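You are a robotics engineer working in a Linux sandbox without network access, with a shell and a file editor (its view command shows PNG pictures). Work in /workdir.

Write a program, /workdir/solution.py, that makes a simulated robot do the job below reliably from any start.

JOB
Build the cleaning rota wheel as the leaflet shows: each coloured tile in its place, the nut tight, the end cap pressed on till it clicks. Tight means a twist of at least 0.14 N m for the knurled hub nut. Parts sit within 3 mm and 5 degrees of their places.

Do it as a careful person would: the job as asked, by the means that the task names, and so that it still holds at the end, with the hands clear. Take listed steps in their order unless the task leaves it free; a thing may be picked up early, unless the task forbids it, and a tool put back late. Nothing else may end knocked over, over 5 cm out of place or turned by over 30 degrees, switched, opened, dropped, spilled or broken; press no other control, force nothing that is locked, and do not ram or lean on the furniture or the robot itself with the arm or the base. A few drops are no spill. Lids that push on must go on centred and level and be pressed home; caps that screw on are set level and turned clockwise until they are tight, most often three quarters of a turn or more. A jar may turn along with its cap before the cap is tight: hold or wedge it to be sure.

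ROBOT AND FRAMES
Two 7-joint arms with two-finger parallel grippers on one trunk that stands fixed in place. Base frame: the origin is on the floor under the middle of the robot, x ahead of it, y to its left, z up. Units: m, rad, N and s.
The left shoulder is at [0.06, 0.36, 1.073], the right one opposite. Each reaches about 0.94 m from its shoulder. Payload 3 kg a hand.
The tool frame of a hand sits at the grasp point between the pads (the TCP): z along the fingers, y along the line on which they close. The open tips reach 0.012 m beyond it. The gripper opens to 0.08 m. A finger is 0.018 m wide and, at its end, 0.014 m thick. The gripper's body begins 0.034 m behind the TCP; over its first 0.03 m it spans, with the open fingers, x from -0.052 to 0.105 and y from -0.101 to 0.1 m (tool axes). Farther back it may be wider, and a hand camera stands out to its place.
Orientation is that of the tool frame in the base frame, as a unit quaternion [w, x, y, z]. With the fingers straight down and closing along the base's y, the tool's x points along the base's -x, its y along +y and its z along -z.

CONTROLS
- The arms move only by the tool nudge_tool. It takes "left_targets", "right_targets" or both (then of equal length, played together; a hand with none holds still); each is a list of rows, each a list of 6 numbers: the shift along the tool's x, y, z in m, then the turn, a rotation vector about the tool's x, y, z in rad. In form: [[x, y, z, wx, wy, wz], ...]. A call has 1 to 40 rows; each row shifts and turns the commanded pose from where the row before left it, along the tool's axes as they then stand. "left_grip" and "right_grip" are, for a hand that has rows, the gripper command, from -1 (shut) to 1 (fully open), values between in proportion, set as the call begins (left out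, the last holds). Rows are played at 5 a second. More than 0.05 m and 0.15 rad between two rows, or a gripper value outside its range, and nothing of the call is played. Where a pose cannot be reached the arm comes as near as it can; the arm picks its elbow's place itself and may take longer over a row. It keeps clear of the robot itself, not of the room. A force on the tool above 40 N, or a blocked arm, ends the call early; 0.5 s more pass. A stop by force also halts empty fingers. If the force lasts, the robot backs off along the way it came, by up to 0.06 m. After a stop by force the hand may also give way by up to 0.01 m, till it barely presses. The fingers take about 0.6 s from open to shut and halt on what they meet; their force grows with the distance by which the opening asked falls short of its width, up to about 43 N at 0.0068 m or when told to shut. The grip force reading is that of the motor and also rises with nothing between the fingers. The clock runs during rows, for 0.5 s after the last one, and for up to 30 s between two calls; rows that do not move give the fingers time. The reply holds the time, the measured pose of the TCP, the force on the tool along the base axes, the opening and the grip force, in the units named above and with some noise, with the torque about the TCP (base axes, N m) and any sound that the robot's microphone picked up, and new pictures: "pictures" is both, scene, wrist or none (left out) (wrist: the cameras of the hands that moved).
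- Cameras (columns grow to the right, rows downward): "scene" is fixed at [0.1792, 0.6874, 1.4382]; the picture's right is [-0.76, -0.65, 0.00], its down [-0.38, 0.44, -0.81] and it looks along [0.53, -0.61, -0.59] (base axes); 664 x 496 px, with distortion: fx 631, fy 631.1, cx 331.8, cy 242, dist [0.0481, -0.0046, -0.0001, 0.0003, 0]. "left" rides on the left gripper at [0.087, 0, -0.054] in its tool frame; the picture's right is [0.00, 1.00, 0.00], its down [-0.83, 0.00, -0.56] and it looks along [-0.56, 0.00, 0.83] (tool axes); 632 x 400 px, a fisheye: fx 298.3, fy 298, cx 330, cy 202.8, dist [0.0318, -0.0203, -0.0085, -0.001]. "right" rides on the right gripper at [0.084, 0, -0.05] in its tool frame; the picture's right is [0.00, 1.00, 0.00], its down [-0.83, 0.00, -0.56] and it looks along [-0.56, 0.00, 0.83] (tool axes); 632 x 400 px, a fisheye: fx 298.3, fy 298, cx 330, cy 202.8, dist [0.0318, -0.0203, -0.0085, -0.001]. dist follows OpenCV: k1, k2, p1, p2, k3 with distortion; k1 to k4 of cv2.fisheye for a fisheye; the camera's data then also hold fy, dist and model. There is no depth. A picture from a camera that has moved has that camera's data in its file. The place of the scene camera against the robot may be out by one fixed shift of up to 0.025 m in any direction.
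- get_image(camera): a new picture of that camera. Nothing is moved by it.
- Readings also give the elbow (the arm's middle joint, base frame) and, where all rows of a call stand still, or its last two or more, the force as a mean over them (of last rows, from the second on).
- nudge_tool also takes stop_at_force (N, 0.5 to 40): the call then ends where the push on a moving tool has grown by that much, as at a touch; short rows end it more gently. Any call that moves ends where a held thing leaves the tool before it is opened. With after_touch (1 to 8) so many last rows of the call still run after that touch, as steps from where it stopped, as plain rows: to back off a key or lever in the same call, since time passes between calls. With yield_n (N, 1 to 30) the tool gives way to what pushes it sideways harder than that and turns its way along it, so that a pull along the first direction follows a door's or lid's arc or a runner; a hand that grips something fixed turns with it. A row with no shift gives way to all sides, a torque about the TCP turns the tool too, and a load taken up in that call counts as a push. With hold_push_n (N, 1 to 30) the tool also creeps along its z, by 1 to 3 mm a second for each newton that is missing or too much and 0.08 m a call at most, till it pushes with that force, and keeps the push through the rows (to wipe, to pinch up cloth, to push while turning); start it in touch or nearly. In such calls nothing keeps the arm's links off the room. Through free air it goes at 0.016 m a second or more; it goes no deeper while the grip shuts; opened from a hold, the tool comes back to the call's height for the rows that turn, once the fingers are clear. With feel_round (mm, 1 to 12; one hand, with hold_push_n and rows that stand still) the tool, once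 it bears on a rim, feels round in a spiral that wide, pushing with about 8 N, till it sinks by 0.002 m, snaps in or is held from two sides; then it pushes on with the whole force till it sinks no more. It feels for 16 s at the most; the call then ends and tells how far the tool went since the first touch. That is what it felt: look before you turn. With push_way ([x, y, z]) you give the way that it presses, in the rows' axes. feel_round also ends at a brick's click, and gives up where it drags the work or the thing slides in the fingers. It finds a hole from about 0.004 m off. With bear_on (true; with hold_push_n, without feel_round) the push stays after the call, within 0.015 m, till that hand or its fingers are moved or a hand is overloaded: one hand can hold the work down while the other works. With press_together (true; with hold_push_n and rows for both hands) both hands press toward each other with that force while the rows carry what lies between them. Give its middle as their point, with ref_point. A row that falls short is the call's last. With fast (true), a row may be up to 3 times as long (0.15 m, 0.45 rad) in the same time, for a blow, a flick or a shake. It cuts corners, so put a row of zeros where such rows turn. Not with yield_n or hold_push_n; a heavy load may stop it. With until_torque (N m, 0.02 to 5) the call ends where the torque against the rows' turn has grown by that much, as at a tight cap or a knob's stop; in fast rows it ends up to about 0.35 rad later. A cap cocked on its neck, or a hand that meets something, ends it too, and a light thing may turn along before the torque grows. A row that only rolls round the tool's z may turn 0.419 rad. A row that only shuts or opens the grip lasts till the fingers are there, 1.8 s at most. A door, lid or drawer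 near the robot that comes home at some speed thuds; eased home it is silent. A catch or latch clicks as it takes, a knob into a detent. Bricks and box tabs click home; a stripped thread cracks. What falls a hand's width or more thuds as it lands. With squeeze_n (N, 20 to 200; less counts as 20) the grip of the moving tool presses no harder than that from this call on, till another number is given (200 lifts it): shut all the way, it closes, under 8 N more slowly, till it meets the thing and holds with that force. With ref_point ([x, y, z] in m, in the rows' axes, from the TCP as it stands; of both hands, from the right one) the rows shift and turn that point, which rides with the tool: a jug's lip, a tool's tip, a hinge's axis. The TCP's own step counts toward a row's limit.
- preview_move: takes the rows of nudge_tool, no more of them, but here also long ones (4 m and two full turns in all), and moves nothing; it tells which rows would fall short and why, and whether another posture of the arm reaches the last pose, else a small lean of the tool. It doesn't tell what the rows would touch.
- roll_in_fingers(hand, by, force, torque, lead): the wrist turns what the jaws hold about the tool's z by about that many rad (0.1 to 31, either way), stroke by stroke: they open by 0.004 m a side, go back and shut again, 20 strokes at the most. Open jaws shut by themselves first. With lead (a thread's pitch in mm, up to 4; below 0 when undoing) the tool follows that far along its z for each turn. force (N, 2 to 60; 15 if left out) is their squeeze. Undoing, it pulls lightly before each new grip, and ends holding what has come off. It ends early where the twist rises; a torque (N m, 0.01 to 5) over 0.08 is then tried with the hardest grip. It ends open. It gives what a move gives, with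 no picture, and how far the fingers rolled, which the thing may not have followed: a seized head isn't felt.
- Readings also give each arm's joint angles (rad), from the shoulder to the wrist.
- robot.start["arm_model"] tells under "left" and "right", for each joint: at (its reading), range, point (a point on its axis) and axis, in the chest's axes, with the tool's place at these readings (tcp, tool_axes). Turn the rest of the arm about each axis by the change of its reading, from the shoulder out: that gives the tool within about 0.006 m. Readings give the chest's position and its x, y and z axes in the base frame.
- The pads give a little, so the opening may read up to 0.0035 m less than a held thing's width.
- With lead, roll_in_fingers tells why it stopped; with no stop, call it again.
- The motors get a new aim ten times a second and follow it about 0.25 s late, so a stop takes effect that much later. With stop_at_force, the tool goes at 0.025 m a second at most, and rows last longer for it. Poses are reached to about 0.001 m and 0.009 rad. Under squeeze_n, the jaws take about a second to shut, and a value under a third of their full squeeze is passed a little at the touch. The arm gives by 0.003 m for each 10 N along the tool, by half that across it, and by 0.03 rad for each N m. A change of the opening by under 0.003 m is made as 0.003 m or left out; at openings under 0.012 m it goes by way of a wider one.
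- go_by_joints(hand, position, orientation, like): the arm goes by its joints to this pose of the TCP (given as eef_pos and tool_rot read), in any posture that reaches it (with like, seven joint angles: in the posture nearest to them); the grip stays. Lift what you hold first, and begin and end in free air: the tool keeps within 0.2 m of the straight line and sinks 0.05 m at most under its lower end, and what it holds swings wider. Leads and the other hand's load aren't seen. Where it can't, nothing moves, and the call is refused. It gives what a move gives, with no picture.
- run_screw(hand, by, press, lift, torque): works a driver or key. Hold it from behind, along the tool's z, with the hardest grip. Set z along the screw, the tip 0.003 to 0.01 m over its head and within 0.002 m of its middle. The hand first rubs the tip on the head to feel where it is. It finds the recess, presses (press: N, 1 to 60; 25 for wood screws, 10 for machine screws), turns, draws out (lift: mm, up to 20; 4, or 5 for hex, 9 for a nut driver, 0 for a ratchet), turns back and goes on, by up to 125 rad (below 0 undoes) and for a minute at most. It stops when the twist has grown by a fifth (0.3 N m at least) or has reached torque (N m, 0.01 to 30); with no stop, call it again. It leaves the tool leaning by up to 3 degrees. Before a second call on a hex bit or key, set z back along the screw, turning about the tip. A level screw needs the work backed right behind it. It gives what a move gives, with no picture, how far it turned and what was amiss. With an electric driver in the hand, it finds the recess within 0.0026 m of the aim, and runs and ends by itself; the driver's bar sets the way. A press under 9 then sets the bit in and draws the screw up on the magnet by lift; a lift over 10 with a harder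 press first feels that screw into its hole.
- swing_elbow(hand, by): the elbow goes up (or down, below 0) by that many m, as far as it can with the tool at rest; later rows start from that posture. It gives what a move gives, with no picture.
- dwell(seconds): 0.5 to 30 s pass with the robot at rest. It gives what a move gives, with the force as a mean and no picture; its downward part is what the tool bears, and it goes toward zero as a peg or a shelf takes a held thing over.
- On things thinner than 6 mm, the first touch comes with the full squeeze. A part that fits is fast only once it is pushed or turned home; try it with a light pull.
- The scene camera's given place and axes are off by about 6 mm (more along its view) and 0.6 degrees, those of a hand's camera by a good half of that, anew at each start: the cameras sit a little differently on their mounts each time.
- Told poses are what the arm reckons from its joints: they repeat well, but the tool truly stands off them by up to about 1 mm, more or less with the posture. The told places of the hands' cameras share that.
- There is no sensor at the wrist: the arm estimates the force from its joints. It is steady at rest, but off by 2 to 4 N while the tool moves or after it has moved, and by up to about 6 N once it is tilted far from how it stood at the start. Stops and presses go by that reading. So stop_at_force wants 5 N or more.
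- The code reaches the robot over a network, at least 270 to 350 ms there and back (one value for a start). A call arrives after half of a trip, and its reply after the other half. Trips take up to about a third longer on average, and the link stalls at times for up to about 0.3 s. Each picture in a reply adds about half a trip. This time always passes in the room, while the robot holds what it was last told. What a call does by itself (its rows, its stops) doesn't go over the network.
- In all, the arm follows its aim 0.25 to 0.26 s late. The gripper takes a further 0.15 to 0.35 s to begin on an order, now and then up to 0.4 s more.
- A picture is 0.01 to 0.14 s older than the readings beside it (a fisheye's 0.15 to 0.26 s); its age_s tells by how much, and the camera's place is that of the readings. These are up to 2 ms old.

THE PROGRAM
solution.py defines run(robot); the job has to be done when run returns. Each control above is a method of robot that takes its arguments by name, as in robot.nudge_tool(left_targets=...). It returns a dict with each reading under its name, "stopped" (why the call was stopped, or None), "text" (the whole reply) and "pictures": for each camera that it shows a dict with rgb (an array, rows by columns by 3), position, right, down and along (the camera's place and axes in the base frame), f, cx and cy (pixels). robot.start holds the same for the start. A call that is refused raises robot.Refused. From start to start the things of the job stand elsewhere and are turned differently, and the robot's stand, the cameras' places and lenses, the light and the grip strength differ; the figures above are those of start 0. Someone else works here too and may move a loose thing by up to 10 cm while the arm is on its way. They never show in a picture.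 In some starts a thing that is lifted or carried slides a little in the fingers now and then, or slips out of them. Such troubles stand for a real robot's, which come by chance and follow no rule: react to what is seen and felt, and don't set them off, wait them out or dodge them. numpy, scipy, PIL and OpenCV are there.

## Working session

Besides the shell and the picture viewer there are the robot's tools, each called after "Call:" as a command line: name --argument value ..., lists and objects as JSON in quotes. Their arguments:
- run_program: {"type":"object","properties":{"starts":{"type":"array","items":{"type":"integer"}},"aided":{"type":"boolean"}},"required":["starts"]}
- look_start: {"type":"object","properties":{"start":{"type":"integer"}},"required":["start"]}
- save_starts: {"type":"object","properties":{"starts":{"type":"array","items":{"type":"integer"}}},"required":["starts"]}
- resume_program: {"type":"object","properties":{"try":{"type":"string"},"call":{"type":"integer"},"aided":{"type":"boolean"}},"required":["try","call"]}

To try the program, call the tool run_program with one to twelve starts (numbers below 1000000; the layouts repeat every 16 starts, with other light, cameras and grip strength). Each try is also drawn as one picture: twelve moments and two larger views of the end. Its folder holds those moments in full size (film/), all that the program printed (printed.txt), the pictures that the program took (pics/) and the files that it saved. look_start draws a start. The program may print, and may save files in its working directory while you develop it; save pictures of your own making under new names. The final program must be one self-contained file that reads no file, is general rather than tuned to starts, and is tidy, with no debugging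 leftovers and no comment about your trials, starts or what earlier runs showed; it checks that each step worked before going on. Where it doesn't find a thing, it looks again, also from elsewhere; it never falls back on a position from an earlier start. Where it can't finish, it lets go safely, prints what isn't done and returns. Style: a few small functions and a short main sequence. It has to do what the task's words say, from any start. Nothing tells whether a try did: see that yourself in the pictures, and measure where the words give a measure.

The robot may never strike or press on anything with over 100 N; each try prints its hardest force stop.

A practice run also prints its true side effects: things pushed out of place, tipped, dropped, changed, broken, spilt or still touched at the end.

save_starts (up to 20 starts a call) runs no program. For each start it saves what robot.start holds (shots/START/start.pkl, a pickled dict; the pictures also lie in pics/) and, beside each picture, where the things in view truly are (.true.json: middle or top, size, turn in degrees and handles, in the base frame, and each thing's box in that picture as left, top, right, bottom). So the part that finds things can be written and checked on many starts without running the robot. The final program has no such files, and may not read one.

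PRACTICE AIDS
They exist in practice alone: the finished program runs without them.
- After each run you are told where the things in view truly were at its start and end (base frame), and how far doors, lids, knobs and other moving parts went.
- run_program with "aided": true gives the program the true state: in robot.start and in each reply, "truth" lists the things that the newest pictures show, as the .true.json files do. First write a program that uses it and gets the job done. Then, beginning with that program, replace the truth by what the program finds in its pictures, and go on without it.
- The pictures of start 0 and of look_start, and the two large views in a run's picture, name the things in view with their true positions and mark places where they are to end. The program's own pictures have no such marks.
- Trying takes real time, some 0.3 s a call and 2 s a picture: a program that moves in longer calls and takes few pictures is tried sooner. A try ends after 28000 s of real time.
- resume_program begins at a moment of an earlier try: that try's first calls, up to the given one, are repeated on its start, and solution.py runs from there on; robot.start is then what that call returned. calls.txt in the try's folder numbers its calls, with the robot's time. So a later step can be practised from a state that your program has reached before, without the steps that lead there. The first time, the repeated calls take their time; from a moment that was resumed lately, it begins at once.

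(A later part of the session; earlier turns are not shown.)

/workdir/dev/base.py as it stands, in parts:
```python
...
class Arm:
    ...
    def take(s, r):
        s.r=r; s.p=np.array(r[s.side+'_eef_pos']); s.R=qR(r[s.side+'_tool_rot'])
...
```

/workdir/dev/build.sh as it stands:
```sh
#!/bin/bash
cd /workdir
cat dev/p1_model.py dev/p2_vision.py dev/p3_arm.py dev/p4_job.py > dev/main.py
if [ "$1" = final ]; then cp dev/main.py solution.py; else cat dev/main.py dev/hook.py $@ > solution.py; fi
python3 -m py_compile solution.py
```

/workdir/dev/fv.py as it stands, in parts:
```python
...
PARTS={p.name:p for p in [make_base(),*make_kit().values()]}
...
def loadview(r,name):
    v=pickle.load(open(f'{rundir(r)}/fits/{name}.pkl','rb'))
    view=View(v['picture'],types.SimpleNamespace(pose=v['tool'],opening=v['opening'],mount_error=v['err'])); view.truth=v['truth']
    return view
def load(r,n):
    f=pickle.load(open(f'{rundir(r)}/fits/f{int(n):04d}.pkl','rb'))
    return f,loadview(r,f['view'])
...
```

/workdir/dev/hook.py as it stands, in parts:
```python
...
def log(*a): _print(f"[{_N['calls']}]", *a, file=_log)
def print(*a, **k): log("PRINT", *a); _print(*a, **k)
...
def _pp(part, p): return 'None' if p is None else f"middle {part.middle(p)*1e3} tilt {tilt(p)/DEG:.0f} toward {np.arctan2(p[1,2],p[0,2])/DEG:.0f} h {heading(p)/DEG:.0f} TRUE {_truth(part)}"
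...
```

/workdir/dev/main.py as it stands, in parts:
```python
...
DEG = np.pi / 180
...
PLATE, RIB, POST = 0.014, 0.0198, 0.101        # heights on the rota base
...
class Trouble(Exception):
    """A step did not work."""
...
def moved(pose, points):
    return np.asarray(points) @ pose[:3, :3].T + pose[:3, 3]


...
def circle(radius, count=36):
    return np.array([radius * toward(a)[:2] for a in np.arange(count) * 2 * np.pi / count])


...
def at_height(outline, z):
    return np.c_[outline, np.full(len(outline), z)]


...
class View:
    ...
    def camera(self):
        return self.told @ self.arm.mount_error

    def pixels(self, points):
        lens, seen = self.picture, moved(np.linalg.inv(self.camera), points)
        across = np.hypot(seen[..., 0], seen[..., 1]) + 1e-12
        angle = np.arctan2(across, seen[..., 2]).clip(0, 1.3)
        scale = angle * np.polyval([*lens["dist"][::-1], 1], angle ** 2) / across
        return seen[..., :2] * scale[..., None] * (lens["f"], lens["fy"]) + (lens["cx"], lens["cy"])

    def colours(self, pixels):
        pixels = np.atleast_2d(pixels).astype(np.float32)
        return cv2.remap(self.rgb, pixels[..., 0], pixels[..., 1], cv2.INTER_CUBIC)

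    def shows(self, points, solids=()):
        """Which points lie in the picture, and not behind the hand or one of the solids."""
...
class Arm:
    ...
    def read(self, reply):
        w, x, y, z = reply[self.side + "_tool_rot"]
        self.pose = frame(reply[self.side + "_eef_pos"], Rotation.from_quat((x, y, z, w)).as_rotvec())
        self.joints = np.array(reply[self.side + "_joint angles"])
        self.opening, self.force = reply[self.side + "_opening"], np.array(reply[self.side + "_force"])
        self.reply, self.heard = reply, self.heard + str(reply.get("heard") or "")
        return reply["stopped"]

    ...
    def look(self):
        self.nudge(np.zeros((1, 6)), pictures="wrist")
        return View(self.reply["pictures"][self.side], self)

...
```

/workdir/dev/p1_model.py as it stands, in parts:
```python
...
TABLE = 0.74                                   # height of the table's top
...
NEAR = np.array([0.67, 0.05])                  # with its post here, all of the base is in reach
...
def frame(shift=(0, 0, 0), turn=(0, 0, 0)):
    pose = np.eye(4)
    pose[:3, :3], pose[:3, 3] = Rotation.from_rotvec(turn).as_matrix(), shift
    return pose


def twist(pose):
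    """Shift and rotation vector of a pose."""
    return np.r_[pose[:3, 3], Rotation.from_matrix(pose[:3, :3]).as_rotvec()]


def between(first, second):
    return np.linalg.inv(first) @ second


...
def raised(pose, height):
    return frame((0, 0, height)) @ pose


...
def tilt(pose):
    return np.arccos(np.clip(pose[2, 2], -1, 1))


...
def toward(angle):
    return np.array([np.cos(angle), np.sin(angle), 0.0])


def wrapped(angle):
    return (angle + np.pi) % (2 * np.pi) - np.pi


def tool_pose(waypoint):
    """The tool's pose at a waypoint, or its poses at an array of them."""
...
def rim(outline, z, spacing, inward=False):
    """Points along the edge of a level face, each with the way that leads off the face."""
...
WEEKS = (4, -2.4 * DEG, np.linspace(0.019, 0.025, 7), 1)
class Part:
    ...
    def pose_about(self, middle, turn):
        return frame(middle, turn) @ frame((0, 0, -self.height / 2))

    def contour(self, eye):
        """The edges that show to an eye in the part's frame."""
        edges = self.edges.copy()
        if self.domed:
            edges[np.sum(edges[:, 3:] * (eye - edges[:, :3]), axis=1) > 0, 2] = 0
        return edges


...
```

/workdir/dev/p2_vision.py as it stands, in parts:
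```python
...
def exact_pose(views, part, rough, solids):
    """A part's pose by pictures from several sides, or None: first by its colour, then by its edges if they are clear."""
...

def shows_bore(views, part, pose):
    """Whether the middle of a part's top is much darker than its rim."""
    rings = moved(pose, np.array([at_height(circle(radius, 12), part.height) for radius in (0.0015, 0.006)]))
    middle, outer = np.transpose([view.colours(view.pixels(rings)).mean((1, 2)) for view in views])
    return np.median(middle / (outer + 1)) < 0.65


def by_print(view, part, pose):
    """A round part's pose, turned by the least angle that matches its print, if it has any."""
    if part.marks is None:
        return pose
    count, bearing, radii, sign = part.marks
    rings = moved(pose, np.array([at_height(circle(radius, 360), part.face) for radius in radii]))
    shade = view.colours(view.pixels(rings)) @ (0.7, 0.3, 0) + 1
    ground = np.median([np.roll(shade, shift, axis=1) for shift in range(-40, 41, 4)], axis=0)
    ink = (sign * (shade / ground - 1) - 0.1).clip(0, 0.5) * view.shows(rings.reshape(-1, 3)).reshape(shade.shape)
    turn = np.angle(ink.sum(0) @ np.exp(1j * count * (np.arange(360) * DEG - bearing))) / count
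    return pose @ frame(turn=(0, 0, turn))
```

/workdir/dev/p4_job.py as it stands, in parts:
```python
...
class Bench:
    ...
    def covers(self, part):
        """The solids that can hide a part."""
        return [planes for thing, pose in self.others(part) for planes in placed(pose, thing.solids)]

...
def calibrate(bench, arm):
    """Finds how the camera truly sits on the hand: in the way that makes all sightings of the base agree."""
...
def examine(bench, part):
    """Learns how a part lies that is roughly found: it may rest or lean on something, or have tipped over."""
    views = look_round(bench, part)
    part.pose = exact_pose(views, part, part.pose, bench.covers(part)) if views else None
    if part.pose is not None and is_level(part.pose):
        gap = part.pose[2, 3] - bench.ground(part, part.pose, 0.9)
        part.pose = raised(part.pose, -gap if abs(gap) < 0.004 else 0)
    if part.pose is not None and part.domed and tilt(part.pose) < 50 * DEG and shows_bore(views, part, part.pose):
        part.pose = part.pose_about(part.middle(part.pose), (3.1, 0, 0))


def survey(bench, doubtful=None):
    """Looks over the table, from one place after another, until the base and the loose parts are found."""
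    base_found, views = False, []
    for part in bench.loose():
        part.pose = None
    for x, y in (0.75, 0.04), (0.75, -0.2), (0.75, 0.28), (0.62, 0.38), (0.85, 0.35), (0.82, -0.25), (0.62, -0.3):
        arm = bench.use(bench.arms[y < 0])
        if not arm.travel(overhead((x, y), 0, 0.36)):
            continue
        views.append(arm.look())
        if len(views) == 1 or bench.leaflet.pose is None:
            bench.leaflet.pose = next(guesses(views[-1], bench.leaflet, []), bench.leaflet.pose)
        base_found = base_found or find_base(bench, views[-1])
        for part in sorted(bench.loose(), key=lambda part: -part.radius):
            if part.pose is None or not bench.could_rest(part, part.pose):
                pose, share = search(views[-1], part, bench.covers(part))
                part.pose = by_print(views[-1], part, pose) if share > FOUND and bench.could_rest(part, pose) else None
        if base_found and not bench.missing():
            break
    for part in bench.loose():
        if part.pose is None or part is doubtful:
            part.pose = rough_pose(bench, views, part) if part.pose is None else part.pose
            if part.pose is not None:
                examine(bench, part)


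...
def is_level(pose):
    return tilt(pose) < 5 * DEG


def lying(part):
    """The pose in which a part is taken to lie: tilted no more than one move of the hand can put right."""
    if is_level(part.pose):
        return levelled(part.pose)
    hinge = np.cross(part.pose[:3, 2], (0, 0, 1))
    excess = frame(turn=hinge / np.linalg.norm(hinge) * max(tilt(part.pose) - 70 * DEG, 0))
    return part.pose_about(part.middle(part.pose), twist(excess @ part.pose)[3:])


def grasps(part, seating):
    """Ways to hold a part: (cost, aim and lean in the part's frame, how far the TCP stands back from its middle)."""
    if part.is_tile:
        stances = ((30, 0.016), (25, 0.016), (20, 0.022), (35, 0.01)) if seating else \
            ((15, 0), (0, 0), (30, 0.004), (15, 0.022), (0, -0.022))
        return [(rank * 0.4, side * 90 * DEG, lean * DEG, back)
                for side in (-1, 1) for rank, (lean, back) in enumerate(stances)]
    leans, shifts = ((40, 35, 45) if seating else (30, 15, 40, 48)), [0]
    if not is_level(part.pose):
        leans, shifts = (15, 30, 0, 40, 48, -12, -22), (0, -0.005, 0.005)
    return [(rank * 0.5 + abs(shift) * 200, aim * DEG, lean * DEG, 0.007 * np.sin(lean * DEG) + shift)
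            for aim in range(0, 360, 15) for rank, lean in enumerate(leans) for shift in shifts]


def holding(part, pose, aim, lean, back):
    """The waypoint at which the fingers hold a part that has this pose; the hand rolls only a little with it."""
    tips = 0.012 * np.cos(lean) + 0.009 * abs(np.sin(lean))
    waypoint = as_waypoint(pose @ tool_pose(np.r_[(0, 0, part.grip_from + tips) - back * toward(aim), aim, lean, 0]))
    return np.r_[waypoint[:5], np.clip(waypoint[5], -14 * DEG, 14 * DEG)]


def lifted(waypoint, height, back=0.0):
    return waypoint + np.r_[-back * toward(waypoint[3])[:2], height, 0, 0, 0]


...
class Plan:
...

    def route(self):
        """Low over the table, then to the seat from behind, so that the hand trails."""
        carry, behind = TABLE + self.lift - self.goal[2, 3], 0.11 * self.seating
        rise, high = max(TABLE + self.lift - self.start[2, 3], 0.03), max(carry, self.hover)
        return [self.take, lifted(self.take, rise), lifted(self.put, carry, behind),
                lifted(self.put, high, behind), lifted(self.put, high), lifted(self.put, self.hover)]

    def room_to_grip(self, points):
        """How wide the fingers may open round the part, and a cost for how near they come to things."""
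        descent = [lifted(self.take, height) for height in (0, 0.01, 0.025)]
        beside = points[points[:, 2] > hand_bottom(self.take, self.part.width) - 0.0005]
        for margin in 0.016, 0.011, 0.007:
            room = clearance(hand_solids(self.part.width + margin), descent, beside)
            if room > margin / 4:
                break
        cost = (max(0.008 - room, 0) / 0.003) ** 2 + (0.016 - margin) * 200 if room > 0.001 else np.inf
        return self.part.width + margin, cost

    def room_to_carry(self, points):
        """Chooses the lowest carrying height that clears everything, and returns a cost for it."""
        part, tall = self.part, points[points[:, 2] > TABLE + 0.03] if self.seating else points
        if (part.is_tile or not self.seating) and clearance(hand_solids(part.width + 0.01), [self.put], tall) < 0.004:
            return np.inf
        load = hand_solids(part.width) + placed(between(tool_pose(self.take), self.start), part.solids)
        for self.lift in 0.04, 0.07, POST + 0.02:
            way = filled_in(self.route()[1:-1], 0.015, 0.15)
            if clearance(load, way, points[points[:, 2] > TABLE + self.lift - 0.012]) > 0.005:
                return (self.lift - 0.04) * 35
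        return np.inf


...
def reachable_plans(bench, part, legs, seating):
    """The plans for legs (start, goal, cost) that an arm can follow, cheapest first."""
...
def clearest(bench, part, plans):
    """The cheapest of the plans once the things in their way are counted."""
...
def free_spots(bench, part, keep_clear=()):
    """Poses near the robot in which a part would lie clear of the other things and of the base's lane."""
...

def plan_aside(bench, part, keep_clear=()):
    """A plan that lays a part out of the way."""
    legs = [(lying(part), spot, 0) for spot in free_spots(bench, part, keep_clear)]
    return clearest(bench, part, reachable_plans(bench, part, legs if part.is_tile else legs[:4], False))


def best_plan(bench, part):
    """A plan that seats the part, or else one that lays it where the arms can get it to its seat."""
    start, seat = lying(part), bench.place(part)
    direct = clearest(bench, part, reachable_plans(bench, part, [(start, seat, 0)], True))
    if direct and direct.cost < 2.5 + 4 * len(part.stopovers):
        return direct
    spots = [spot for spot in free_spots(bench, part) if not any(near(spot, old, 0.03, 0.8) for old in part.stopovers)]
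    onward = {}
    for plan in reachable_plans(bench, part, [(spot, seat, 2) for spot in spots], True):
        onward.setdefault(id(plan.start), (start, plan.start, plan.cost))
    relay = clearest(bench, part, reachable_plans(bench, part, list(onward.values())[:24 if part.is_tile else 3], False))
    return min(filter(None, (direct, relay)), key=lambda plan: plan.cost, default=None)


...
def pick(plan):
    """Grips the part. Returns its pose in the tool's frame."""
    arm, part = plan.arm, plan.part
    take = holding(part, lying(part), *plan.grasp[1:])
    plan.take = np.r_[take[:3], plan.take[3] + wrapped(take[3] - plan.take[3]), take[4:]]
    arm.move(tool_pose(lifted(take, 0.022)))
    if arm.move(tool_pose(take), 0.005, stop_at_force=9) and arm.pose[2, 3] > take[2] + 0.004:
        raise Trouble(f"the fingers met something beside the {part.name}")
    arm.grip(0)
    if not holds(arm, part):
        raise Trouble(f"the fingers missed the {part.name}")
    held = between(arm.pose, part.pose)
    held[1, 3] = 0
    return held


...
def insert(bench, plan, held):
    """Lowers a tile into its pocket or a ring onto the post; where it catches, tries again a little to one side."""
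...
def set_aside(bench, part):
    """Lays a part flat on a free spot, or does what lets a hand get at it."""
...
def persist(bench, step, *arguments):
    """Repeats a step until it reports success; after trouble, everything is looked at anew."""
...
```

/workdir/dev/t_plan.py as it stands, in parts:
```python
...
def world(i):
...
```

View /tmp/v.png

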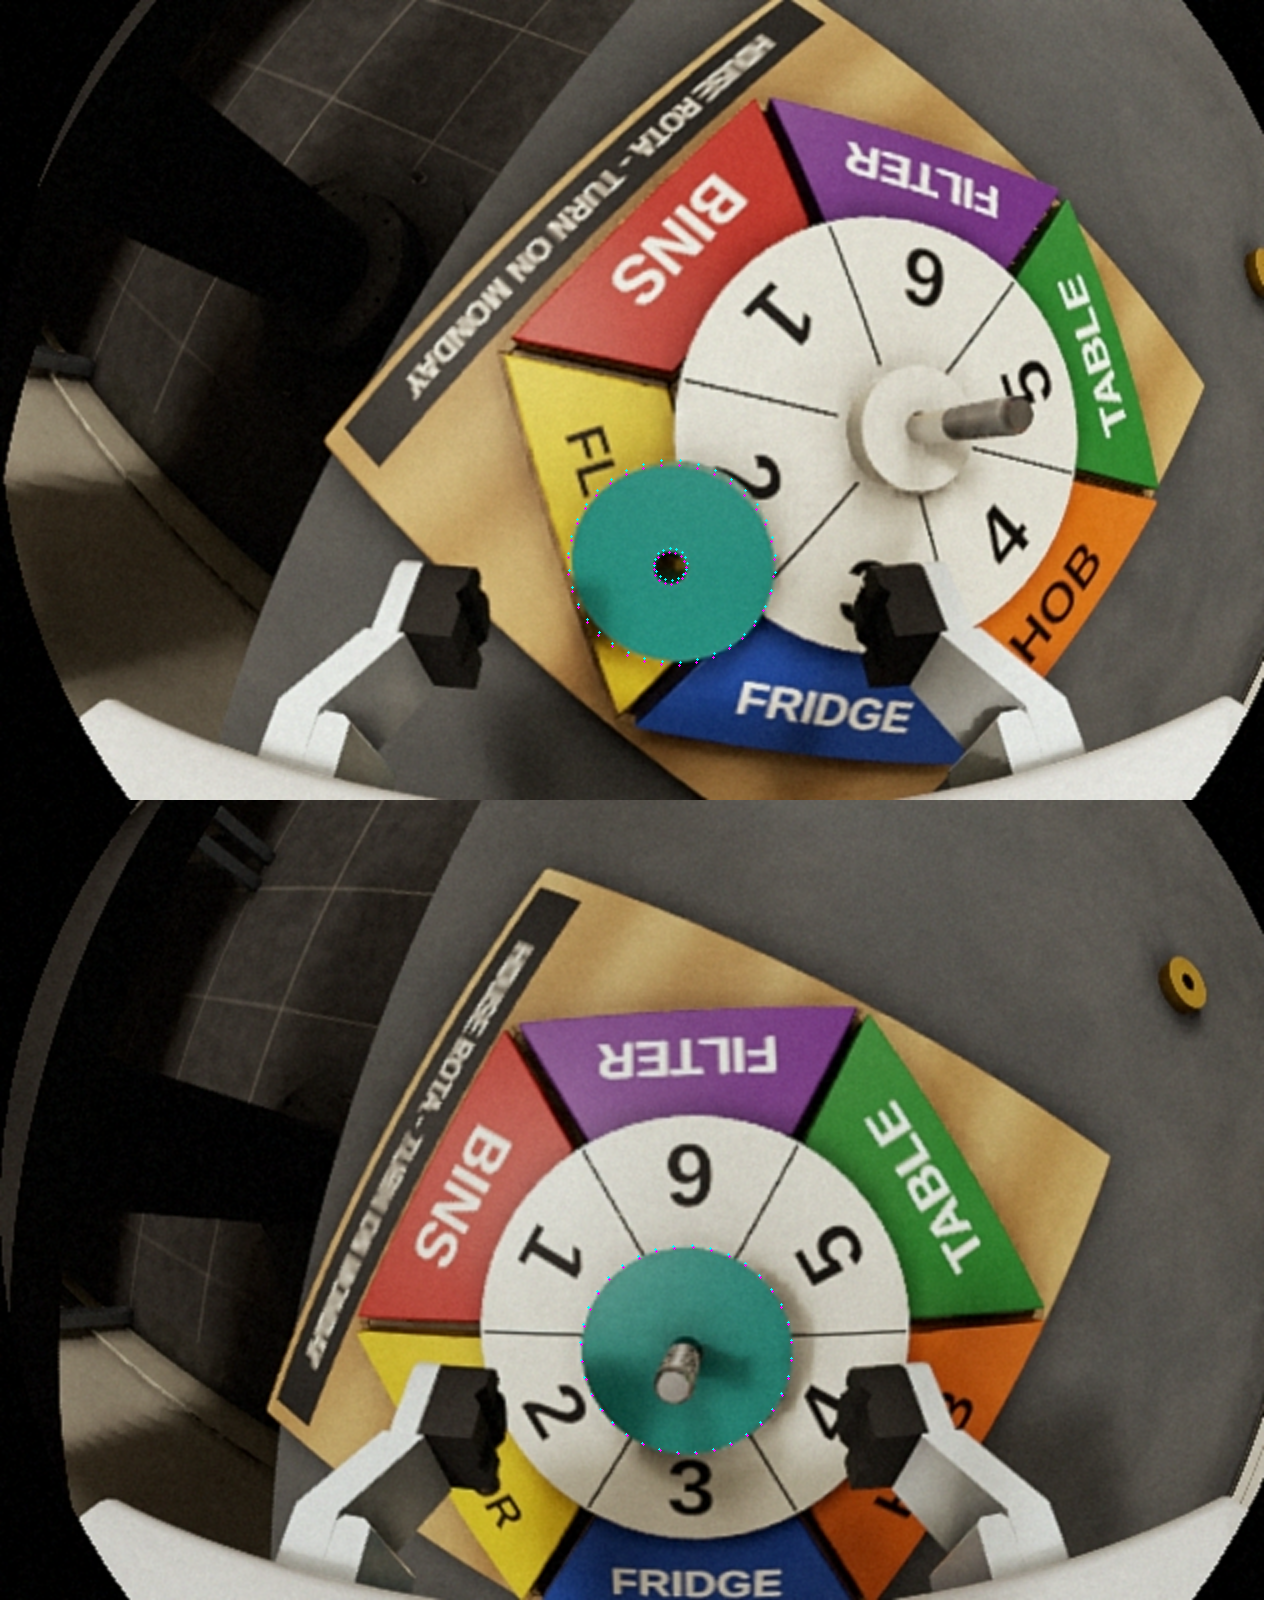

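```bash
cd /workdir; cat dev/drop.py dev/embed.py; cat dev/t_exact.py; cat > dev/t_ink.py <<'EOF'
import sys; sys.argv=sys.argv[:1]; __name__='x'
exec(open('/workdir/dev/fv.py').read())
def ink_of(view, part, pose):
    count, bearing, radii, sign = part.marks
    rings = moved(pose, np.array([at_height(circle(radius, 360), part.face) for radius in radii]))
    shade = view.colours(view.pixels(rings)) @ (0.7, 0.3, 0) + 1
    ground = np.median([np.roll(shade, shift, axis=1) for shift in range(-40, 41, 4)], axis=0)
    ink = (sign * (shade / ground - 1) - 0.1).clip(0, 0.5) * view.shows(rings.reshape(-1, 3)).reshape(shade.shape)
    return ink.mean(0) @ np.exp(1j * count * (np.arange(360) * DEG - bearing)) / 360
for d in sorted(glob.glob('/workdir/runs/0[12]*')):
    r=d.split('/')[-1][:3]+':'+d.split('start')[-1]; out=[]; seen={}
    for fn in sorted(glob.glob(d+'/fits/f*.pkl')):
        f=pickle.load(open(fn,'rb'))
        if f['name']!='week disc' or f['share']<0.6: continue
        if f['view'] not in seen or f['share']>seen[f['view']]['share']: seen[f['view']]=f
    for f in list(seen.values())[:14]:
        view=loadview(r,f['view']); dist=np.linalg.norm(view.camera[:3,3]-f['pose'][:3,3])
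        out.append('%.0f@%.0f'%(abs(ink_of(view,PARTS['week disc'],f['pose']))*1e3,dist*100))
    if out: print(r,' '.join(out))
EOF
python3 dev/t_ink.py
```

```text
def _drop(bench, part, x, y, z, turn=0.0, tip=(0, 0, 0)):
    """Drops the part with its underside's middle at (x, y, z) in the base's frame."""
    log("=== DROP", part.name, x, y, z, turn, tip)
    goal = bench.base.pose @ frame((x, y, z))
    legs = [(lying(part), frame(goal[:3, 3], (0, 0, heading(part.pose) + turn)), 0)]
    plans = reachable_plans(bench, part, legs, False)
    pts = bench.obstacles(part)
    for plan in plans:
        plan.opening = min(part.width + 0.012, 0.08)
        if clearance(hand_solids(plan.opening), [plan.take, plan.put], pts[pts[:, 2] > hand_bottom(plan.take, part.width)]) > 0.002: break
    else:
        log("no drop plan"); return False
    arm = plan.arm
    look_closely(bench, plan); held = pick(plan)
    high = 0.125
    arm.follow([plan.take, lifted(plan.take, TABLE + high - plan.start[2, 3]), lifted(plan.put, TABLE + high - plan.goal[2, 3]), plan.put])
    if np.any(tip): arm.move(arm.pose @ frame(turn=tip))
    arm.grip(part.width + 0.015); arm.move(raised(arm.pose, 0.04)); arm.look()
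    log("dropped:", _truth(part)); part.done = False; bench.handled = part
    return True
def _lay(bench, part):
    if part.pose is None: raise Trouble(f"the {part.name} is not to be seen")
    if is_level(part.pose) and part.pose[2, 3] < TABLE + 0.003 and not in_lane(bench, bench.base.pose[:2, 3] + 1e-4).count(part): return True
    set_aside(bench, part)
def _recover(bench, part, step=None):
    survey(bench, part); log("after survey", _pp(part, part.pose))
    try: persist(bench, step or _lay, part)
    except Trouble as t:
        log("FAILED", t); return False
    log("=== RECOVERED", _pp(part, part.pose)); return True
"""python3 dev/embed.py run[:start] statecall -> prints a line defining _S"""
import sys,glob,pickle,base64
r=sys.argv[1].split(':')
p=glob.glob(f'/workdir/runs/{int(r[0]):03d}_start'+(r[1] if len(r)>1 else '*'))[0]+f'/state{sys.argv[2]}.pkl'
print("import base64\n_S=pickle.loads(base64.b64decode(%r))"%base64.b64encode(open(p,'rb').read()).decode())
import sys; sys.path.insert(0,'/workdir/dev')
from t_free import *
import os
for f in sum([sorted(glob.glob(f'/workdir/runs/{int(r):03d}_*/free*.pkl'))[:6] for r in sys.argv[1:]],[]):
    r=f.split('/')[-2].replace('_start',':'); d,views,part=loadfree(r,os.path.basename(f)[:-4])
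    w={"hub nut":"nut"}.get(part.name,part.name.split()[0])
    p=exact_pose(views,part,d['rough'],d['solids'])
    print(r,os.path.basename(f),part.name,[(t['centre'],t['tilt'],t['yaw']) for t in d['truth'] or [] if w in t['name']],None if p is None else (pp(part,p), part.domed and shows_bore(views,part,p)))
014:1 65@50 63@50 67@49 86@17 66@12 79@19
014:2 54@49 61@49 51@49 60@49 65@49 60@49 49@49
014:5 95@50 94@50 94@50 94@50 80@16 62@11 74@16
016:3 70@46 76@46 93@16 74@11 87@16
016:6 61@46 65@46 63@46 58@46 60@46 62@46
016:7 63@47 53@47 67@47 84@17 70@12 81@17
016:8 63@47 98@38 59@47 83@17 70@12 90@17
017:6 63@46 64@46
020:10 49@49 90@17 71@12 86@17
020:11 50@50 102@17 78@12 92@17
020:12 54@50 93@16 81@11 91@16
020:13 81@50 81@50 86@17 67@12 80@17
020:14 54@48 85@16 68@12 84@16
020:9 53@48 56@48 81@16 65@11 82@16
021:0 66@50 71@50 69@50 74@50
021:15 77@49 71@49 67@49 89@16 98@16 94@16 88@11 96@16
022:17 62@50 61@50 84@17 72@12 85@16
022:18 80@49 90@17 70@12 94@17
022:19 71@47 74@47 83@17 65@12 78@16
022:20 78@46 83@46 86@46 87@17 71@12 81@16
022:21 69@50 74@50 71@50 80@17 64@12 77@16
022:22 79@46 74@46 81@17 71@12 79@17
023:1 66@50 64@49 62@49 59@49 61@49 62@49 61@49 60@49
023:2 57@49 63@49 55@49 61@49 52@49 57@49 63@49 49@49 71@49 63@49 62@49 68@49 66@49 56@49
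023:3 74@46 66@46 80@46 77@46 75@46 75@46 91@16 40@38 64@27 70@15 93@23 96@16 84@11 97@16
023:4 76@46 74@46 70@46 73@46 75@46 75@46 77@46 76@46 75@46 74@46 78@46
024:1 61@49 64@49 66@49 67@49 60@49 63@50
025:5 90@50 91@50 89@50 87@50 84@50 89@50 92@50 88@50 89@50 84@50 86@50 92@50 92@50 88@50
025:6 64@46 61@46 67@46 60@46 59@46 61@46 58@46 88@16 63@43 63@27 88@16 78@11 93@16
025:7 58@47 60@47 55@47 60@47 55@47 56@47 52@47 56@47 65@47 61@47 63@47 54@47 85@17 100@38
025:8 64@47 99@38 62@47 100@38 65@47 63@47 68@47 63@47 83@17 0@36 0@44 0@23 0@17 5@12
```

```bash
cd /workdir; mkdir -p dev/old/w6a; cp dev/p?_*.py dev/old/w6a/; python3 - <<'EOF'
import re
p='dev/p2_vision.py'; s=open(p).read()
old=s[s.index('def shows_bore'):]
new='''def shows_bore(views, part, pose):
    """Whether the middle of a part's top is much darker than its rim."""
    rings = moved(pose, np.array([at_height(circle(radius, 12), part.height) for radius in (0.0015, 0.006)]))
    middle, outer = np.transpose([view.colours(view.pixels(rings)).mean((1, 2)) for view in views])
    return np.median(middle / (outer + 1)) < 0.65


def read_print(view, part, pose):
    """How clearly the print on a round part's face shows, and the least angle by which it is turned from the pose."""
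    count, bearing, radii, sign = part.marks
    rings = moved(pose, np.array([at_height(circle(radius, 360), part.face) for radius in radii]))
    shade = view.colours(view.pixels(rings)) @ (0.7, 0.3, 0) + 1
    ground = np.median([np.roll(shade, shift, axis=1) for shift in range(-40, 41, 4)], axis=0)
    ink = (sign * (shade / ground - 1) - 0.1).clip(0, 0.5) * view.shows(rings.reshape(-1, 3)).reshape(shade.shape)
    wave = np.mean(ink * np.exp(1j * count * (np.arange(360) * DEG - bearing)))
    return abs(wave), np.angle(wave) / count


def by_print(view, part, pose):
    """A part's pose, turned to match its print if it has any."""
    return pose @ frame(turn=(0, 0, read_print(view, part, pose)[1])) if part.marks else pose


def right_way_up(views, part, pose):
    """The cap and the disc have the same outline upside down, but the cap's bore is below and the disc's print on top."""
    if part.domed and tilt(pose) < 50 * DEG and shows_bore(views, part, pose):
        return part.turned_over(pose)
    if part.marks is not WEEKS:
        return pose
    eyes = np.array([between(pose, view.camera)[:3, 3] for view in views])
    facing = eyes[:, 2] / np.linalg.norm(eyes, axis=1)
    best = np.abs(facing).argmax()
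    seen, unseen = (pose, part.turned_over(pose))[::1 if facing[best] > 0 else -1]
    return seen if read_print(views[best], part, seen)[0] > 0.02 else unseen
'''
s=s.replace(old,new); open(p,'w').write(s)
p='dev/p1_model.py'; s=open(p).read()
s=s.replace('''    def contour(self, eye):''','''    def turned_over(self, pose):
        """The pose of the same outline upside down; if that is level, it tips a little to the right."""
        if tilt(pose) < 15 * DEG:
            return self.pose_about(self.middle(pose), (3.1, 0, 0))
        return pose @ frame((0, 0, self.height), (np.pi, 0, 0))

    def contour(self, eye):''')
open(p,'w').write(s)
p='dev/p4_job.py'; s=open(p).read()
old=s[s.index('    part.pose = exact_pose(views'):s.index('def survey')]
new='''    pose = exact_pose(views, part, part.pose, bench.covers(part)) if views else None
    if pose is not None and is_level(pose):
        gap = pose[2, 3] - bench.ground(part, pose, 0.9)
        pose = raised(pose, -gap if abs(gap) < 0.004 else 0)
    part.pose = None if pose is None else right_way_up(views, part, pose)


'''
s=s.replace(old,new)
s=s.replace('''def lying(part):''','''def face_down(part):
    """Whether a printed part lies on its face. It is then stood on its edge first."""
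    return bool(part.marks) and tilt(part.pose) > 140 * DEG


def lying(part):''')
s=s.replace('''    excess = frame(turn=hinge / np.linalg.norm(hinge) * max(tilt(part.pose) - 70 * DEG, 0))
''','''    most = (90 if face_down(part) else 70) * DEG
    excess = frame(turn=hinge / np.linalg.norm(hinge) * max(tilt(part.pose) - most, 0))
''')
s=s.replace('''        leans, shifts = (15, 30, 0, 40, 48, -12, -22), (0, -0.005, 0.005)
''','''        leans, shifts = (60, 63) if face_down(part) else (15, 30, 0, 40, 48, -12, -22), (0, -0.005, 0.005)
''')
open(p,'w').write(s)
EOF
dev/build.sh; cat > dev/t_flip.py <<'EOF'
import sys; sys.path.insert(0,'/workdir/dev')
from t_plan import *
b=world(8); b.base.pose[:2,3]=NEAR
for k in list(b.kit)[:8]: b.kit[k].done=True
d=b.kit['disc']
for k in ('collar','nut','cap'): b.kit[k].pose=None
for x,y,z in (0.56,-0.16,0),(0.56,0.26,0),(0.7,-0.16,0),(0.7,0.26,0),(0.8,-0.2,0),(0.8,0.25,0),(0.62,-0.02,0.031),(0.6,0.1,0.031),(0.74,0.1,0.031):
    line=f'{x} {y}: '
    for a in range(0,360,45):
        d.pose=d.pose_about((x,y,TABLE+z+0.006),3.1*toward(a*DEG))
        pl=plan_aside(b,d)
        line+=f' | {a}: '+('--' if pl is None else f"{pl.arm.side[0]}{wrapped(pl.take[3])/DEG:.0f}>{wrapped(pl.put[3])/DEG:.0f} l{pl.take[4]/DEG:.0f} c{pl.cost:.1f}")
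    print(line,flush=True)
EOF
time python3 dev/t_flip.py
```

```text
0.56 -0.16:  | 0: -- | 45: -- | 90: r0>0 l-30 c4.1 | 135: -- | 180: -- | 225: r135>135 l-30 c1.9 | 270: -- | 315: --
0.56 0.26:  | 0: -- | 45: -- | 90: -- | 135: -- | 180: -- | 225: -- | 270: -- | 315: l-135>-135 l-27 c2.5
0.7 -0.16:  | 0: -- | 45: -- | 90: r0>0 l-30 c4.5 | 135: -- | 180: -- | 225: -- | 270: -- | 315: --
0.7 0.26:  | 0: -- | 45: -- | 90: -- | 135: -- | 180: -- | 225: -- | 270: -- | 315: --
0.8 -0.2:  | 0: -- | 45: -- | 90: -- | 135: -- | 180: r90>90 l-27 c5.5 | 225: r135>135 l-27 c1.9 | 270: -- | 315: --
0.8 0.25:  | 0: -- | 45: -- | 90: -- | 135: -- | 180: -- | 225: -- | 270: -- | 315: --
0.62 -0.02:  | 0: -- | 45: -- | 90: -- | 135: -- | 180: -- | 225: -- | 270: -- | 315: l-135>-135 l-30 c2.6
0.6 0.1:  | 0: -- | 45: -- | 90: -- | 135: -- | 180: -- | 225: r135>135 l-30 c2.6 | 270: -- | 315: --
0.74 0.1:  | 0: -- | 45: -- | 90: -- | 135: -- | 180: -- | 225: -- | 270: -- | 315: l-135>-135 l-27 c11.1
real	0m28.051s
user	0m28.218s
sys	0m0.120s
```

```bash
cd /workdir; python3 - <<'EOF'
p='dev/p1_model.py'; s=open(p).read()
a=s.index('    def turned_over'); b=s.index('    def contour')
s=s[:a]+s[b:]; open(p,'w').write(s)
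p='dev/p2_vision.py'; s=open(p).read()
s=s.replace('''        return part.turned_over(pose)
''','''        return part.pose_about(part.middle(pose), (3.1, 0, 0))
''')
s=s.replace('''    seen, unseen = (pose, part.turned_over(pose))[::1 if facing[best] > 0 else -1]
''','''    over = pose @ frame((0, 0, part.height), (np.pi, 0, 0))
    seen, unseen = (pose, over) if facing[best] > 0 else (over, pose)
''')
open(p,'w').write(s)
p='dev/p4_job.py'; s=open(p).read()
s=s.replace('''    most = (90 if face_down(part) else 70) * DEG
    excess = frame(turn=hinge / np.linalg.norm(hinge) * max(tilt(part.pose) - most, 0))
''','''    excess = frame(turn=hinge / np.linalg.norm(hinge) * max(tilt(part.pose) - 70 * DEG, 0))
''')
s=s.replace('''    """Whether a printed part lies on its face. It is then stood on its edge first."""
    return bool(part.marks) and tilt(part.pose) > 140 * DEG
''','''    return bool(part.marks) and tilt(part.pose) > 145 * DEG
''')
old=s[s.index('def plan_aside'):s.index('def best_plan')]
new='''def plan_aside(bench, part, keep_clear=()):
    """A plan that lays a part out of the way. One that lies on its face is stood on its edge, whichever way round."""
    spots = free_spots(bench, part, keep_clear)
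    if face_down(part):
        starts = [part.pose_about(part.middle(part.pose), 90 * DEG * toward(way * DEG)) for way in range(0, 360, 30)]
    else:
        starts, spots = [lying(part)], spots if part.is_tile else spots[:4]
    return clearest(bench, part, reachable_plans(bench, part, list(itertools.product(starts, spots, [0])), False))


'''
s=s.replace(old,new)
s=s.replace('''    take = holding(part, lying(part), *plan.grasp[1:])
''','''    take = holding(part, lying(part), *plan.grasp[1:]) if is_level(part.pose) else plan.take
''')
open(p,'w').write(s)
EOF
dev/build.sh; cat > dev/t_flip.py <<'EOF'
import sys; sys.path.insert(0,'/workdir/dev')
from t_plan import *
b=world(8); b.base.pose[:2,3]=NEAR
for k in list(b.kit)[:8]: b.kit[k].done=True
d=b.kit['disc']
for k in ('collar','nut','cap'): b.kit[k].pose=None
for x,y,z in (0.56,-0.16,0),(0.56,0.26,0),(0.7,-0.16,0),(0.7,0.26,0),(0.8,-0.2,0),(0.8,0.25,0),(0.62,-0.02,0.031),(0.6,0.1,0.031),(0.74,0.1,0.031),(0.58,0.03,0.031),(0.7,-0.03,0.031),(0.86,0.05,0):
    line=f'{x} {y}: '; t=time.time()
    d.pose=d.pose_about((x,y,TABLE+z+0.006),(3.1,0,0))
    pl=plan_aside(b,d)
    line+=('--' if pl is None else f"{pl.arm.side[0]}{wrapped(pl.take[3])/DEG:.0f}>{wrapped(pl.put[3])/DEG:.0f} l{pl.take[4]/DEG:.0f} c{pl.cost:.1f} lift {pl.lift} to {pl.goal[:2,3]} take {pl.take[:3]*1e3}")
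    if pl:
        for a in range(0,360,45):
            d.pose=d.pose_about((*pl.goal[:2,3],TABLE+0.0274),1.57*toward(a*DEG))
            q=plan_aside(b,d); line+=' -' if q is None else f' {q.cost:.0f}'
        real=tool_pose(pl.put)@between(tool_pose(pl.take),d.pose_about((x,y,TABLE+z+0.006),(np.pi,0,0)))
        d.pose=d.pose_about((*pl.goal[:2,3],TABLE+0.0274),twist(real)[3:]); q=plan_aside(b,d)
        line+=f' | next tilt {tilt(real)/DEG:.0f} '+('--' if q is None else f"{q.arm.side[0]}{wrapped(q.take[3])/DEG:.0f}>{wrapped(q.put[3])/DEG:.0f} l{q.take[4]/DEG:.0f}>{q.put[4]/DEG:.0f} c{q.cost:.1f}")
    print(line,'%.0fs'%(time.time()-t),flush=True)
EOF
time python3 dev/t_flip.py
```

```text
0.56 -0.16: r-90>-90 l-30 c1.4 lift 0.04 to [ 0.56 -0.22] take [ 560.   -169.79  757.06] 1 1 1 1 2 2 5 2 | next tilt 90 r-90>-90 l-40>30 c0.8 11s
0.56 0.26: r-120>-120 l-30 c2.1 lift 0.07 to [ 0.56 -0.22] take [555.1  251.52 757.06] 1 1 1 1 2 2 5 2 | next tilt 90 r-120>-120 l-40>30 c1.2 12s
0.7 -0.16: r-150>-150 l-30 c1.1 lift 0.04 to [ 0.56 -0.22] take [ 691.52 -164.9   757.06] 1 1 1 1 2 2 5 2 | next tilt 90 r-150>-150 l-22>48 c2.3 12s
0.7 0.26: -- 4s
0.8 -0.2: r-150>-150 l-30 c1.1 lift 0.04 to [ 0.56 -0.22] take [ 791.52 -204.9   757.06] 1 1 1 1 2 2 5 2 | next tilt 90 r-150>-150 l-22>48 c2.3 11s
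0.8 0.25: -- 2s
0.62 -0.02: r-150>-150 l-30 c1.1 lift 0.04 to [ 0.56 -0.22] take [611.52 -24.9  788.06] 1 1 1 1 2 2 5 2 | next tilt 90 r-150>-150 l-22>48 c2.3 19s
0.6 0.1: r150>150 l-30 c2.2 lift 0.07 to [ 0.56 -0.22] take [591.52 104.9  788.06] 1 1 1 1 2 2 5 2 | next tilt 90 r150>150 l-40>30 c1.9 19s
0.74 0.1: r112>112 l-26 c18.2 lift 0.12100000000000001 to [ 0.56 -0.14] take [732.75 106.74 787.85] 1 1 1 3 3 2 2 2 | next tilt 90 r124>124 l-22>48 c2.6 19s
0.58 0.03: r-150>-150 l-30 c2.1 lift 0.07 to [ 0.56 -0.22] take [571.52  25.1  788.06] 1 1 1 1 2 2 5 2 | next tilt 90 r-150>-150 l-22>48 c2.3 19s
0.7 -0.03: r-90>-90 l-30 c2.3 lift 0.07 to [ 0.56 -0.22] take [700.   -39.79 788.06] 1 1 1 1 2 2 5 2 | next tilt 90 r-90>-90 l-40>30 c0.8 19s
0.86 0.05: -- 4s
real	2m32.100s
user	2m32.258s
sys	0m0.080s
```

```bash
cd /workdir; python3 - <<'EOF'
p='dev/p4_job.py'; s=open(p).read()
s=s.replace('''        for self.lift in 0.04, 0.07, POST + 0.02:
''','''        for self.lift in (0.04, 0.07, POST + 0.02)[face_down(part):]:
''')
s=s.replace('''    return bool(part.marks) and tilt(part.pose) > 145 * DEG
''','''    return bool(part.marks and tilt(part.pose) > 145 * DEG)
''')
open(p,'w').write(s)
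EOF
cat > dev/flip.py <<'EOF'
# ---- test: turn the disc face down with the program's own means (by lying about the print), then let it recover
_read_print = read_print
_LIE = [False]
def read_print(view, part, pose):
    strength, turn = _read_print(view, part, pose)
    if part.name == 'week disc': log('   print', round(strength, 3))
    return (0.04 - strength if _LIE[0] else strength), turn
def _flat(bench, part):
    if part.pose is None: raise Trouble("not to be seen")
    if is_level(part.pose): return True
    set_aside(bench, part)
def assemble(bench):
    for arm in bench.arms[::-1]: calibrate(bench, arm)
    survey(bench); bench.stand = bench.base.pose[:2, 3].copy()
    disc = bench.kit['disc']
    for lie in True, False:
        _LIE[0] = lie; log('=== LIE', lie)
        examine(bench, disc); persist(bench, _flat, disc)
        bench.arms[0].look(); log('=== DONE', _pp(disc, disc.pose))
EOF
dev/build.sh dev/flip.py; python3 - <<'EOF'
import json
for i in range(16):
    T={t['name']:t for t in json.load(open(f'/workdir/shots/{i}/pics/000_scene.true.json'))['things']}
    print(i,[(k[:5],T[k]['centre'][:2]) for k in T if 'week' in k or 'rota base' in k or 'room' in k])
EOF
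```

```text
0 [('rota ', [0.681, 0.038]), ('room ', [0.884, 0.345]), ('week ', [0.837, -0.287])]
1 [('rota ', [0.689, 0.061]), ('room ', [0.902, 0.369]), ('week ', [0.823, -0.286])]
2 [('rota ', [0.684, 0.045]), ('room ', [0.89, 0.368]), ('week ', [0.849, -0.277])]
3 [('rota ', [0.7, 0.052]), ('room ', [0.899, 0.344]), ('week ', [0.845, -0.231])]
4 [('rota ', [0.736, 0.055]), ('room ', [0.944, 0.291]), ('week ', [0.861, -0.227])]
5 [('rota ', [0.751, 0.044]), ('room ', [0.899, 0.372]), ('week ', [0.833, -0.291])]
6 [('rota ', [0.766, 0.052]), ('room ', [0.939, 0.269]), ('week ', [0.844, -0.23])]
7 [('rota ', [0.711, 0.041]), ('room ', [0.92, 0.379]), ('week ', [0.852, -0.23])]
8 [('rota ', [0.76, 0.057]), ('room ', [0.812, 0.425]), ('week ', [0.828, -0.235])]
9 [('rota ', [0.682, 0.052]), ('room ', [0.937, 0.36]), ('week ', [0.857, -0.247])]
10 [('rota ', [0.761, 0.054]), ('room ', [0.903, 0.379]), ('week ', [0.837, -0.271])]
11 [('rota ', [0.721, 0.054]), ('room ', [0.888, 0.37]), ('week ', [0.904, -0.252])]
12 [('rota ', [0.747, 0.05]), ('room ', [0.887, 0.383]), ('week ', [0.835, -0.282])]
13 [('rota ', [0.69, 0.065]), ('room ', [0.924, 0.359]), ('week ', [0.829, -0.282])]
14 [('rota ', [0.683, 0.066]), ('room ', [0.88, 0.354]), ('week ', [0.839, -0.26])]
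15 [('rota ', [0.722, 0.051]), ('room ', [0.937, 0.362]), ('week ', [0.876, -0.258])]
```

```bash
cd /workdir; dev/build.sh; python3 dev/t_plan.py 0 1 4 6 8 11 13 15 > /tmp/plan_a.txt & 
sleep 3; cd /workdir; python3 - <<'EOF'
p='dev/p4_job.py'; s=open(p).read()
old=s[s.index('    def route(self):'):s.index('    def room_to_grip')]
new='''    def route(self):
        """Low over the table, then up and on to the seat with the hand trailing; a ring comes in from its own side."""
        side = np.sign(toward(self.put[3] + 90 * DEG) @ (self.take - self.put)[:3])
        way = self.put[3] + side * (180 if self.part.is_tile else 120) * DEG
        before = self.put + np.r_[0.11 * self.seating * toward(way), 0, 0, 0]
        carry = TABLE + self.lift - self.goal[2, 3]
        rise, high = max(TABLE + self.lift - self.start[2, 3], 0.03), max(carry, self.hover)
        return [self.take, lifted(self.take, rise), lifted(before, carry),
                lifted(before, high), lifted(self.put, high), lifted(self.put, self.hover)]

'''
s=s.replace(old,new)
s=s.replace('''def lifted(waypoint, height, back=0.0):
    return waypoint + np.r_[-back * toward(waypoint[3])[:2], height, 0, 0, 0]
''','''def lifted(waypoint, height):
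    return waypoint + (0, 0, height, 0, 0, 0)
''')
s=s.replace("side = np.sign(toward(self.put[3] + 90 * DEG) @ (self.take - self.put)[:3])","side = np.copysign(1, toward(self.put[3] + 90 * DEG) @ (self.take - self.put)[:3])")
open(p,'w').write(s)
EOF
grep -n "lifted(" dev/p4_job.py | cut -c1-170; dev/build.sh; python3 dev/t_plan.py 0 1 4 6 8 11 13 15 > /tmp/plan_b.txt; wait; paste -d'\n' <(grep "spacer\|collar" /tmp/plan_a.txt) <(grep "spacer\|collar" /tmp/plan_b.txt)
```

```text
145:            waypoint = lifted(overhead(middle, aim, 0.22, lean), middle[2] - TABLE)
238:def lifted(waypoint, height):
272:        return [self.take, lifted(self.take, rise), lifted(before, carry),
273:                lifted(before, high), lifted(self.put, high), lifted(self.put, self.hover)]
277:        descent = [lifted(self.take, height) for height in (0, 0.01, 0.025)]
322:        routes = [[lifted(plan.take, 0.15), *plan.route(), plan.put] for plan, _ in plans]
389:    if not arm.travel(lifted(plan.take, 0.05), plan.joints):
407:    arm.move(tool_pose(lifted(take, 0.022)))
537:        joints, strains = arm.chain.rate([[lifted(route[0], 0.09), *route] for route in routes])
541:        if bench.use(arm).travel(lifted(route[0], 0.03), posture):
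598:        touch = lifted(np.r_[part.middle(part.pose), aim, lean, 0], part.height / 2 + 0.014)
600:        if clearance(hand_solids(0), filled_in([lifted(touch, 0.04), *route]), points) > 0.001:
604:    if arm.move(tool_pose(lifted(touch, -0.012)), 0.003, stop_at_force=6):
708:    arm.settle(tool_pose(lifted(touch, 0.012)), np.zeros(3))
710:        arm.move(tool_pose(lifted(touch, -0.025)), 0.003, stop_at_force=force)
712:        arm.move(tool_pose(lifted(touch, 0.012)), 0.005)
   spacer: r 67>68 l35 o16 h40 c0.9 | wheel: l -53>-61 l40 o16 h40 c0.7 | disc: r 79>74 l40 o16 h40 c0.4
   spacer: r 22>33 l35 o16 h40 c0.6 | wheel: l -53>-61 l40 o16 h40 c0.5 | disc: r 79>74 l40 o16 h40 c0.3
   collar: l -63>-63 l40 o16 h40 c0.6 | nut: r 62>68 l40 o16 h40 c0.5 | cap: r 65>67 l40 o16 h40 c0.5 11s
   collar: l -63>-63 l40 o16 h40 c0.4 | nut: r 62>68 l40 o16 h40 c0.4 | cap: r 65>67 l40 o16 h40 c0.5 10s
   spacer: r 22>35 l35 o16 h40 c1.3 | wheel: l -42>-66 l40 o16 h40 c0.9 | disc: r 72>84 l40 o16 h40 c0.3
   spacer: r 22>35 l35 o16 h40 c0.6 | wheel: l -42>-66 l40 o16 h40 c0.7 | disc: r 72>84 l40 o16 h40 c0.3
   collar: l -30>-42 l30 o16 h40 c3.5 @[ 0.62 -0.14] r 78>70 l40 o16 h40 c0.5 | nut: r 63>70 l40 o16 h40 c0.5 | cap: r -64>-2 l40 o16 h40 c0.7 14s
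   collar: l -30>-26 l35 o16 h70 c2.7 | nut: r 78>70 l40 o16 h40 c0.3 | cap: r -49>-2 l40 o16 h40 c0.8 14s
   spacer: r 66>69 l40 o16 h40 c0.5 | wheel: l -1>2 l40 o16 h121 c6.9 | disc: r 67>77 l40 o16 h40 c0.4
   spacer: r 66>69 l40 o16 h40 c0.4 | wheel: l -1>2 l40 o16 h40 c4.1 | disc: r 67>77 l40 o16 h40 c0.4
   collar: l -67>-62 l40 o16 h40 c0.6 | nut: r 74>69 l40 o16 h40 c0.5 | cap: r 77>66 l40 o16 h40 c0.4 10s
   collar: l -67>-62 l40 o16 h40 c0.5 | nut: r 74>69 l40 o16 h40 c0.3 | cap: r 77>66 l40 o16 h40 c0.4 9s
   spacer: r 53>69 l40 o16 h40 c1.2 | wheel: l 2>0 l40 o16 h121 c6.0 | disc: r 68>90 l40 o16 h40 c0.3
   spacer: r 23>34 l35 o16 h40 c0.6 | wheel: l 2>0 l40 o16 h40 c3.1 | disc: r 68>90 l40 o16 h40 c0.3
   collar: l -67>-62 l40 o16 h40 c0.6 | nut: r -49>-1 l40 o16 h40 c0.7 | cap: r 97>65 l40 o16 h40 c0.4 9s
   collar: l -67>-62 l40 o16 h40 c0.5 | nut: r 56>69 l40 o16 h40 c0.7 | cap: r 82>65 l40 o16 h40 c0.5 9s
   spacer: r 66>69 l40 o16 h40 c0.5 | wheel: l -75>-83 l40 o16 h40 c0.3 | disc: r 84>67 l40 o16 h40 c0.6
   spacer: r 66>69 l40 o16 h40 c0.4 | wheel: l -75>-83 l40 o16 h40 c0.3 | disc: r 84>67 l40 o16 h40 c0.4
   collar: l -58>-62 l40 o16 h40 c0.6 | nut: r -42>-1 l40 o16 h40 c0.7 | cap: r 69>65 l40 o16 h40 c0.4 10s
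   collar: l -58>-62 l40 o16 h40 c0.5 | nut: r 63>69 l40 o16 h40 c0.5 | cap: r 84>65 l40 o16 h40 c0.3 10s
   spacer: r 63>69 l40 o16 h40 c0.5 | wheel: l -50>-40 l40 o16 h40 c1.3 | disc: r 43>65 l40 o16 h40 c1.1
   spacer: r 63>69 l40 o16 h40 c0.4 | wheel: l -5>5 l35 o16 h40 c1.1 | disc: r 13>35 l35 o16 h40 c0.6
   collar: l -63>-62 l40 o16 h40 c0.6 | nut: r 57>69 l40 o16 h40 c0.6 | cap: r 83>66 l40 o16 h40 c0.5 9s
   collar: l -63>-62 l40 o16 h40 c0.5 | nut: r 57>69 l40 o16 h40 c0.6 | cap: r 83>66 l40 o16 h40 c0.4 9s
   spacer: r 58>70 l40 o16 h40 c1.8 | wheel: l 2>-15 l35 o16 h40 c2.7 | disc: r 73>90 l40 o16 h40 c0.3
   spacer: r 13>35 l35 o16 h40 c0.7 | wheel: l 32>15 l40 o16 h40 c1.3 | disc: r 73>90 l40 o16 h40 c0.3
   collar: l -59>-61 l40 o16 h40 c0.6 | nut: r 72>70 l40 o16 h40 c0.5 | cap: r 80>68 l40 o16 h40 c0.5 10s
   collar: l -59>-61 l40 o16 h40 c0.5 | nut: r 72>70 l40 o16 h40 c0.3 | cap: r 80>68 l40 o16 h40 c0.4 8s
   spacer: r 68>69 l40 o16 h40 c0.5 | wheel: l 2>-7 l40 o16 h40 c2.3 | disc: r 6>6 l30 o16 h40 c2.5 @[ 0.64 -0.14] r 156>113 l40 o16 h40 c0.3
   spacer: r 68>69 l40 o16 h40 c0.4 | wheel: l 2>-7 l35 o16 h40 c3.4 | disc: r 6>-37 l40 o16 h70 c1.8
   collar: l -60>-62 l40 o16 h40 c0.6 | nut: r 50>69 l40 o16 h40 c0.6 | cap: r -53>-4 l40 o16 h40 c0.6 11s
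   collar: l -60>-62 l40 o16 h40 c0.5 | nut: r 50>69 l40 o16 h40 c0.6 | cap: r -53>-4 l40 o16 h40 c0.7 10s
```

```bash
cd /workdir; dev/build.sh dev/flip.py
```

```text
(no output)
```

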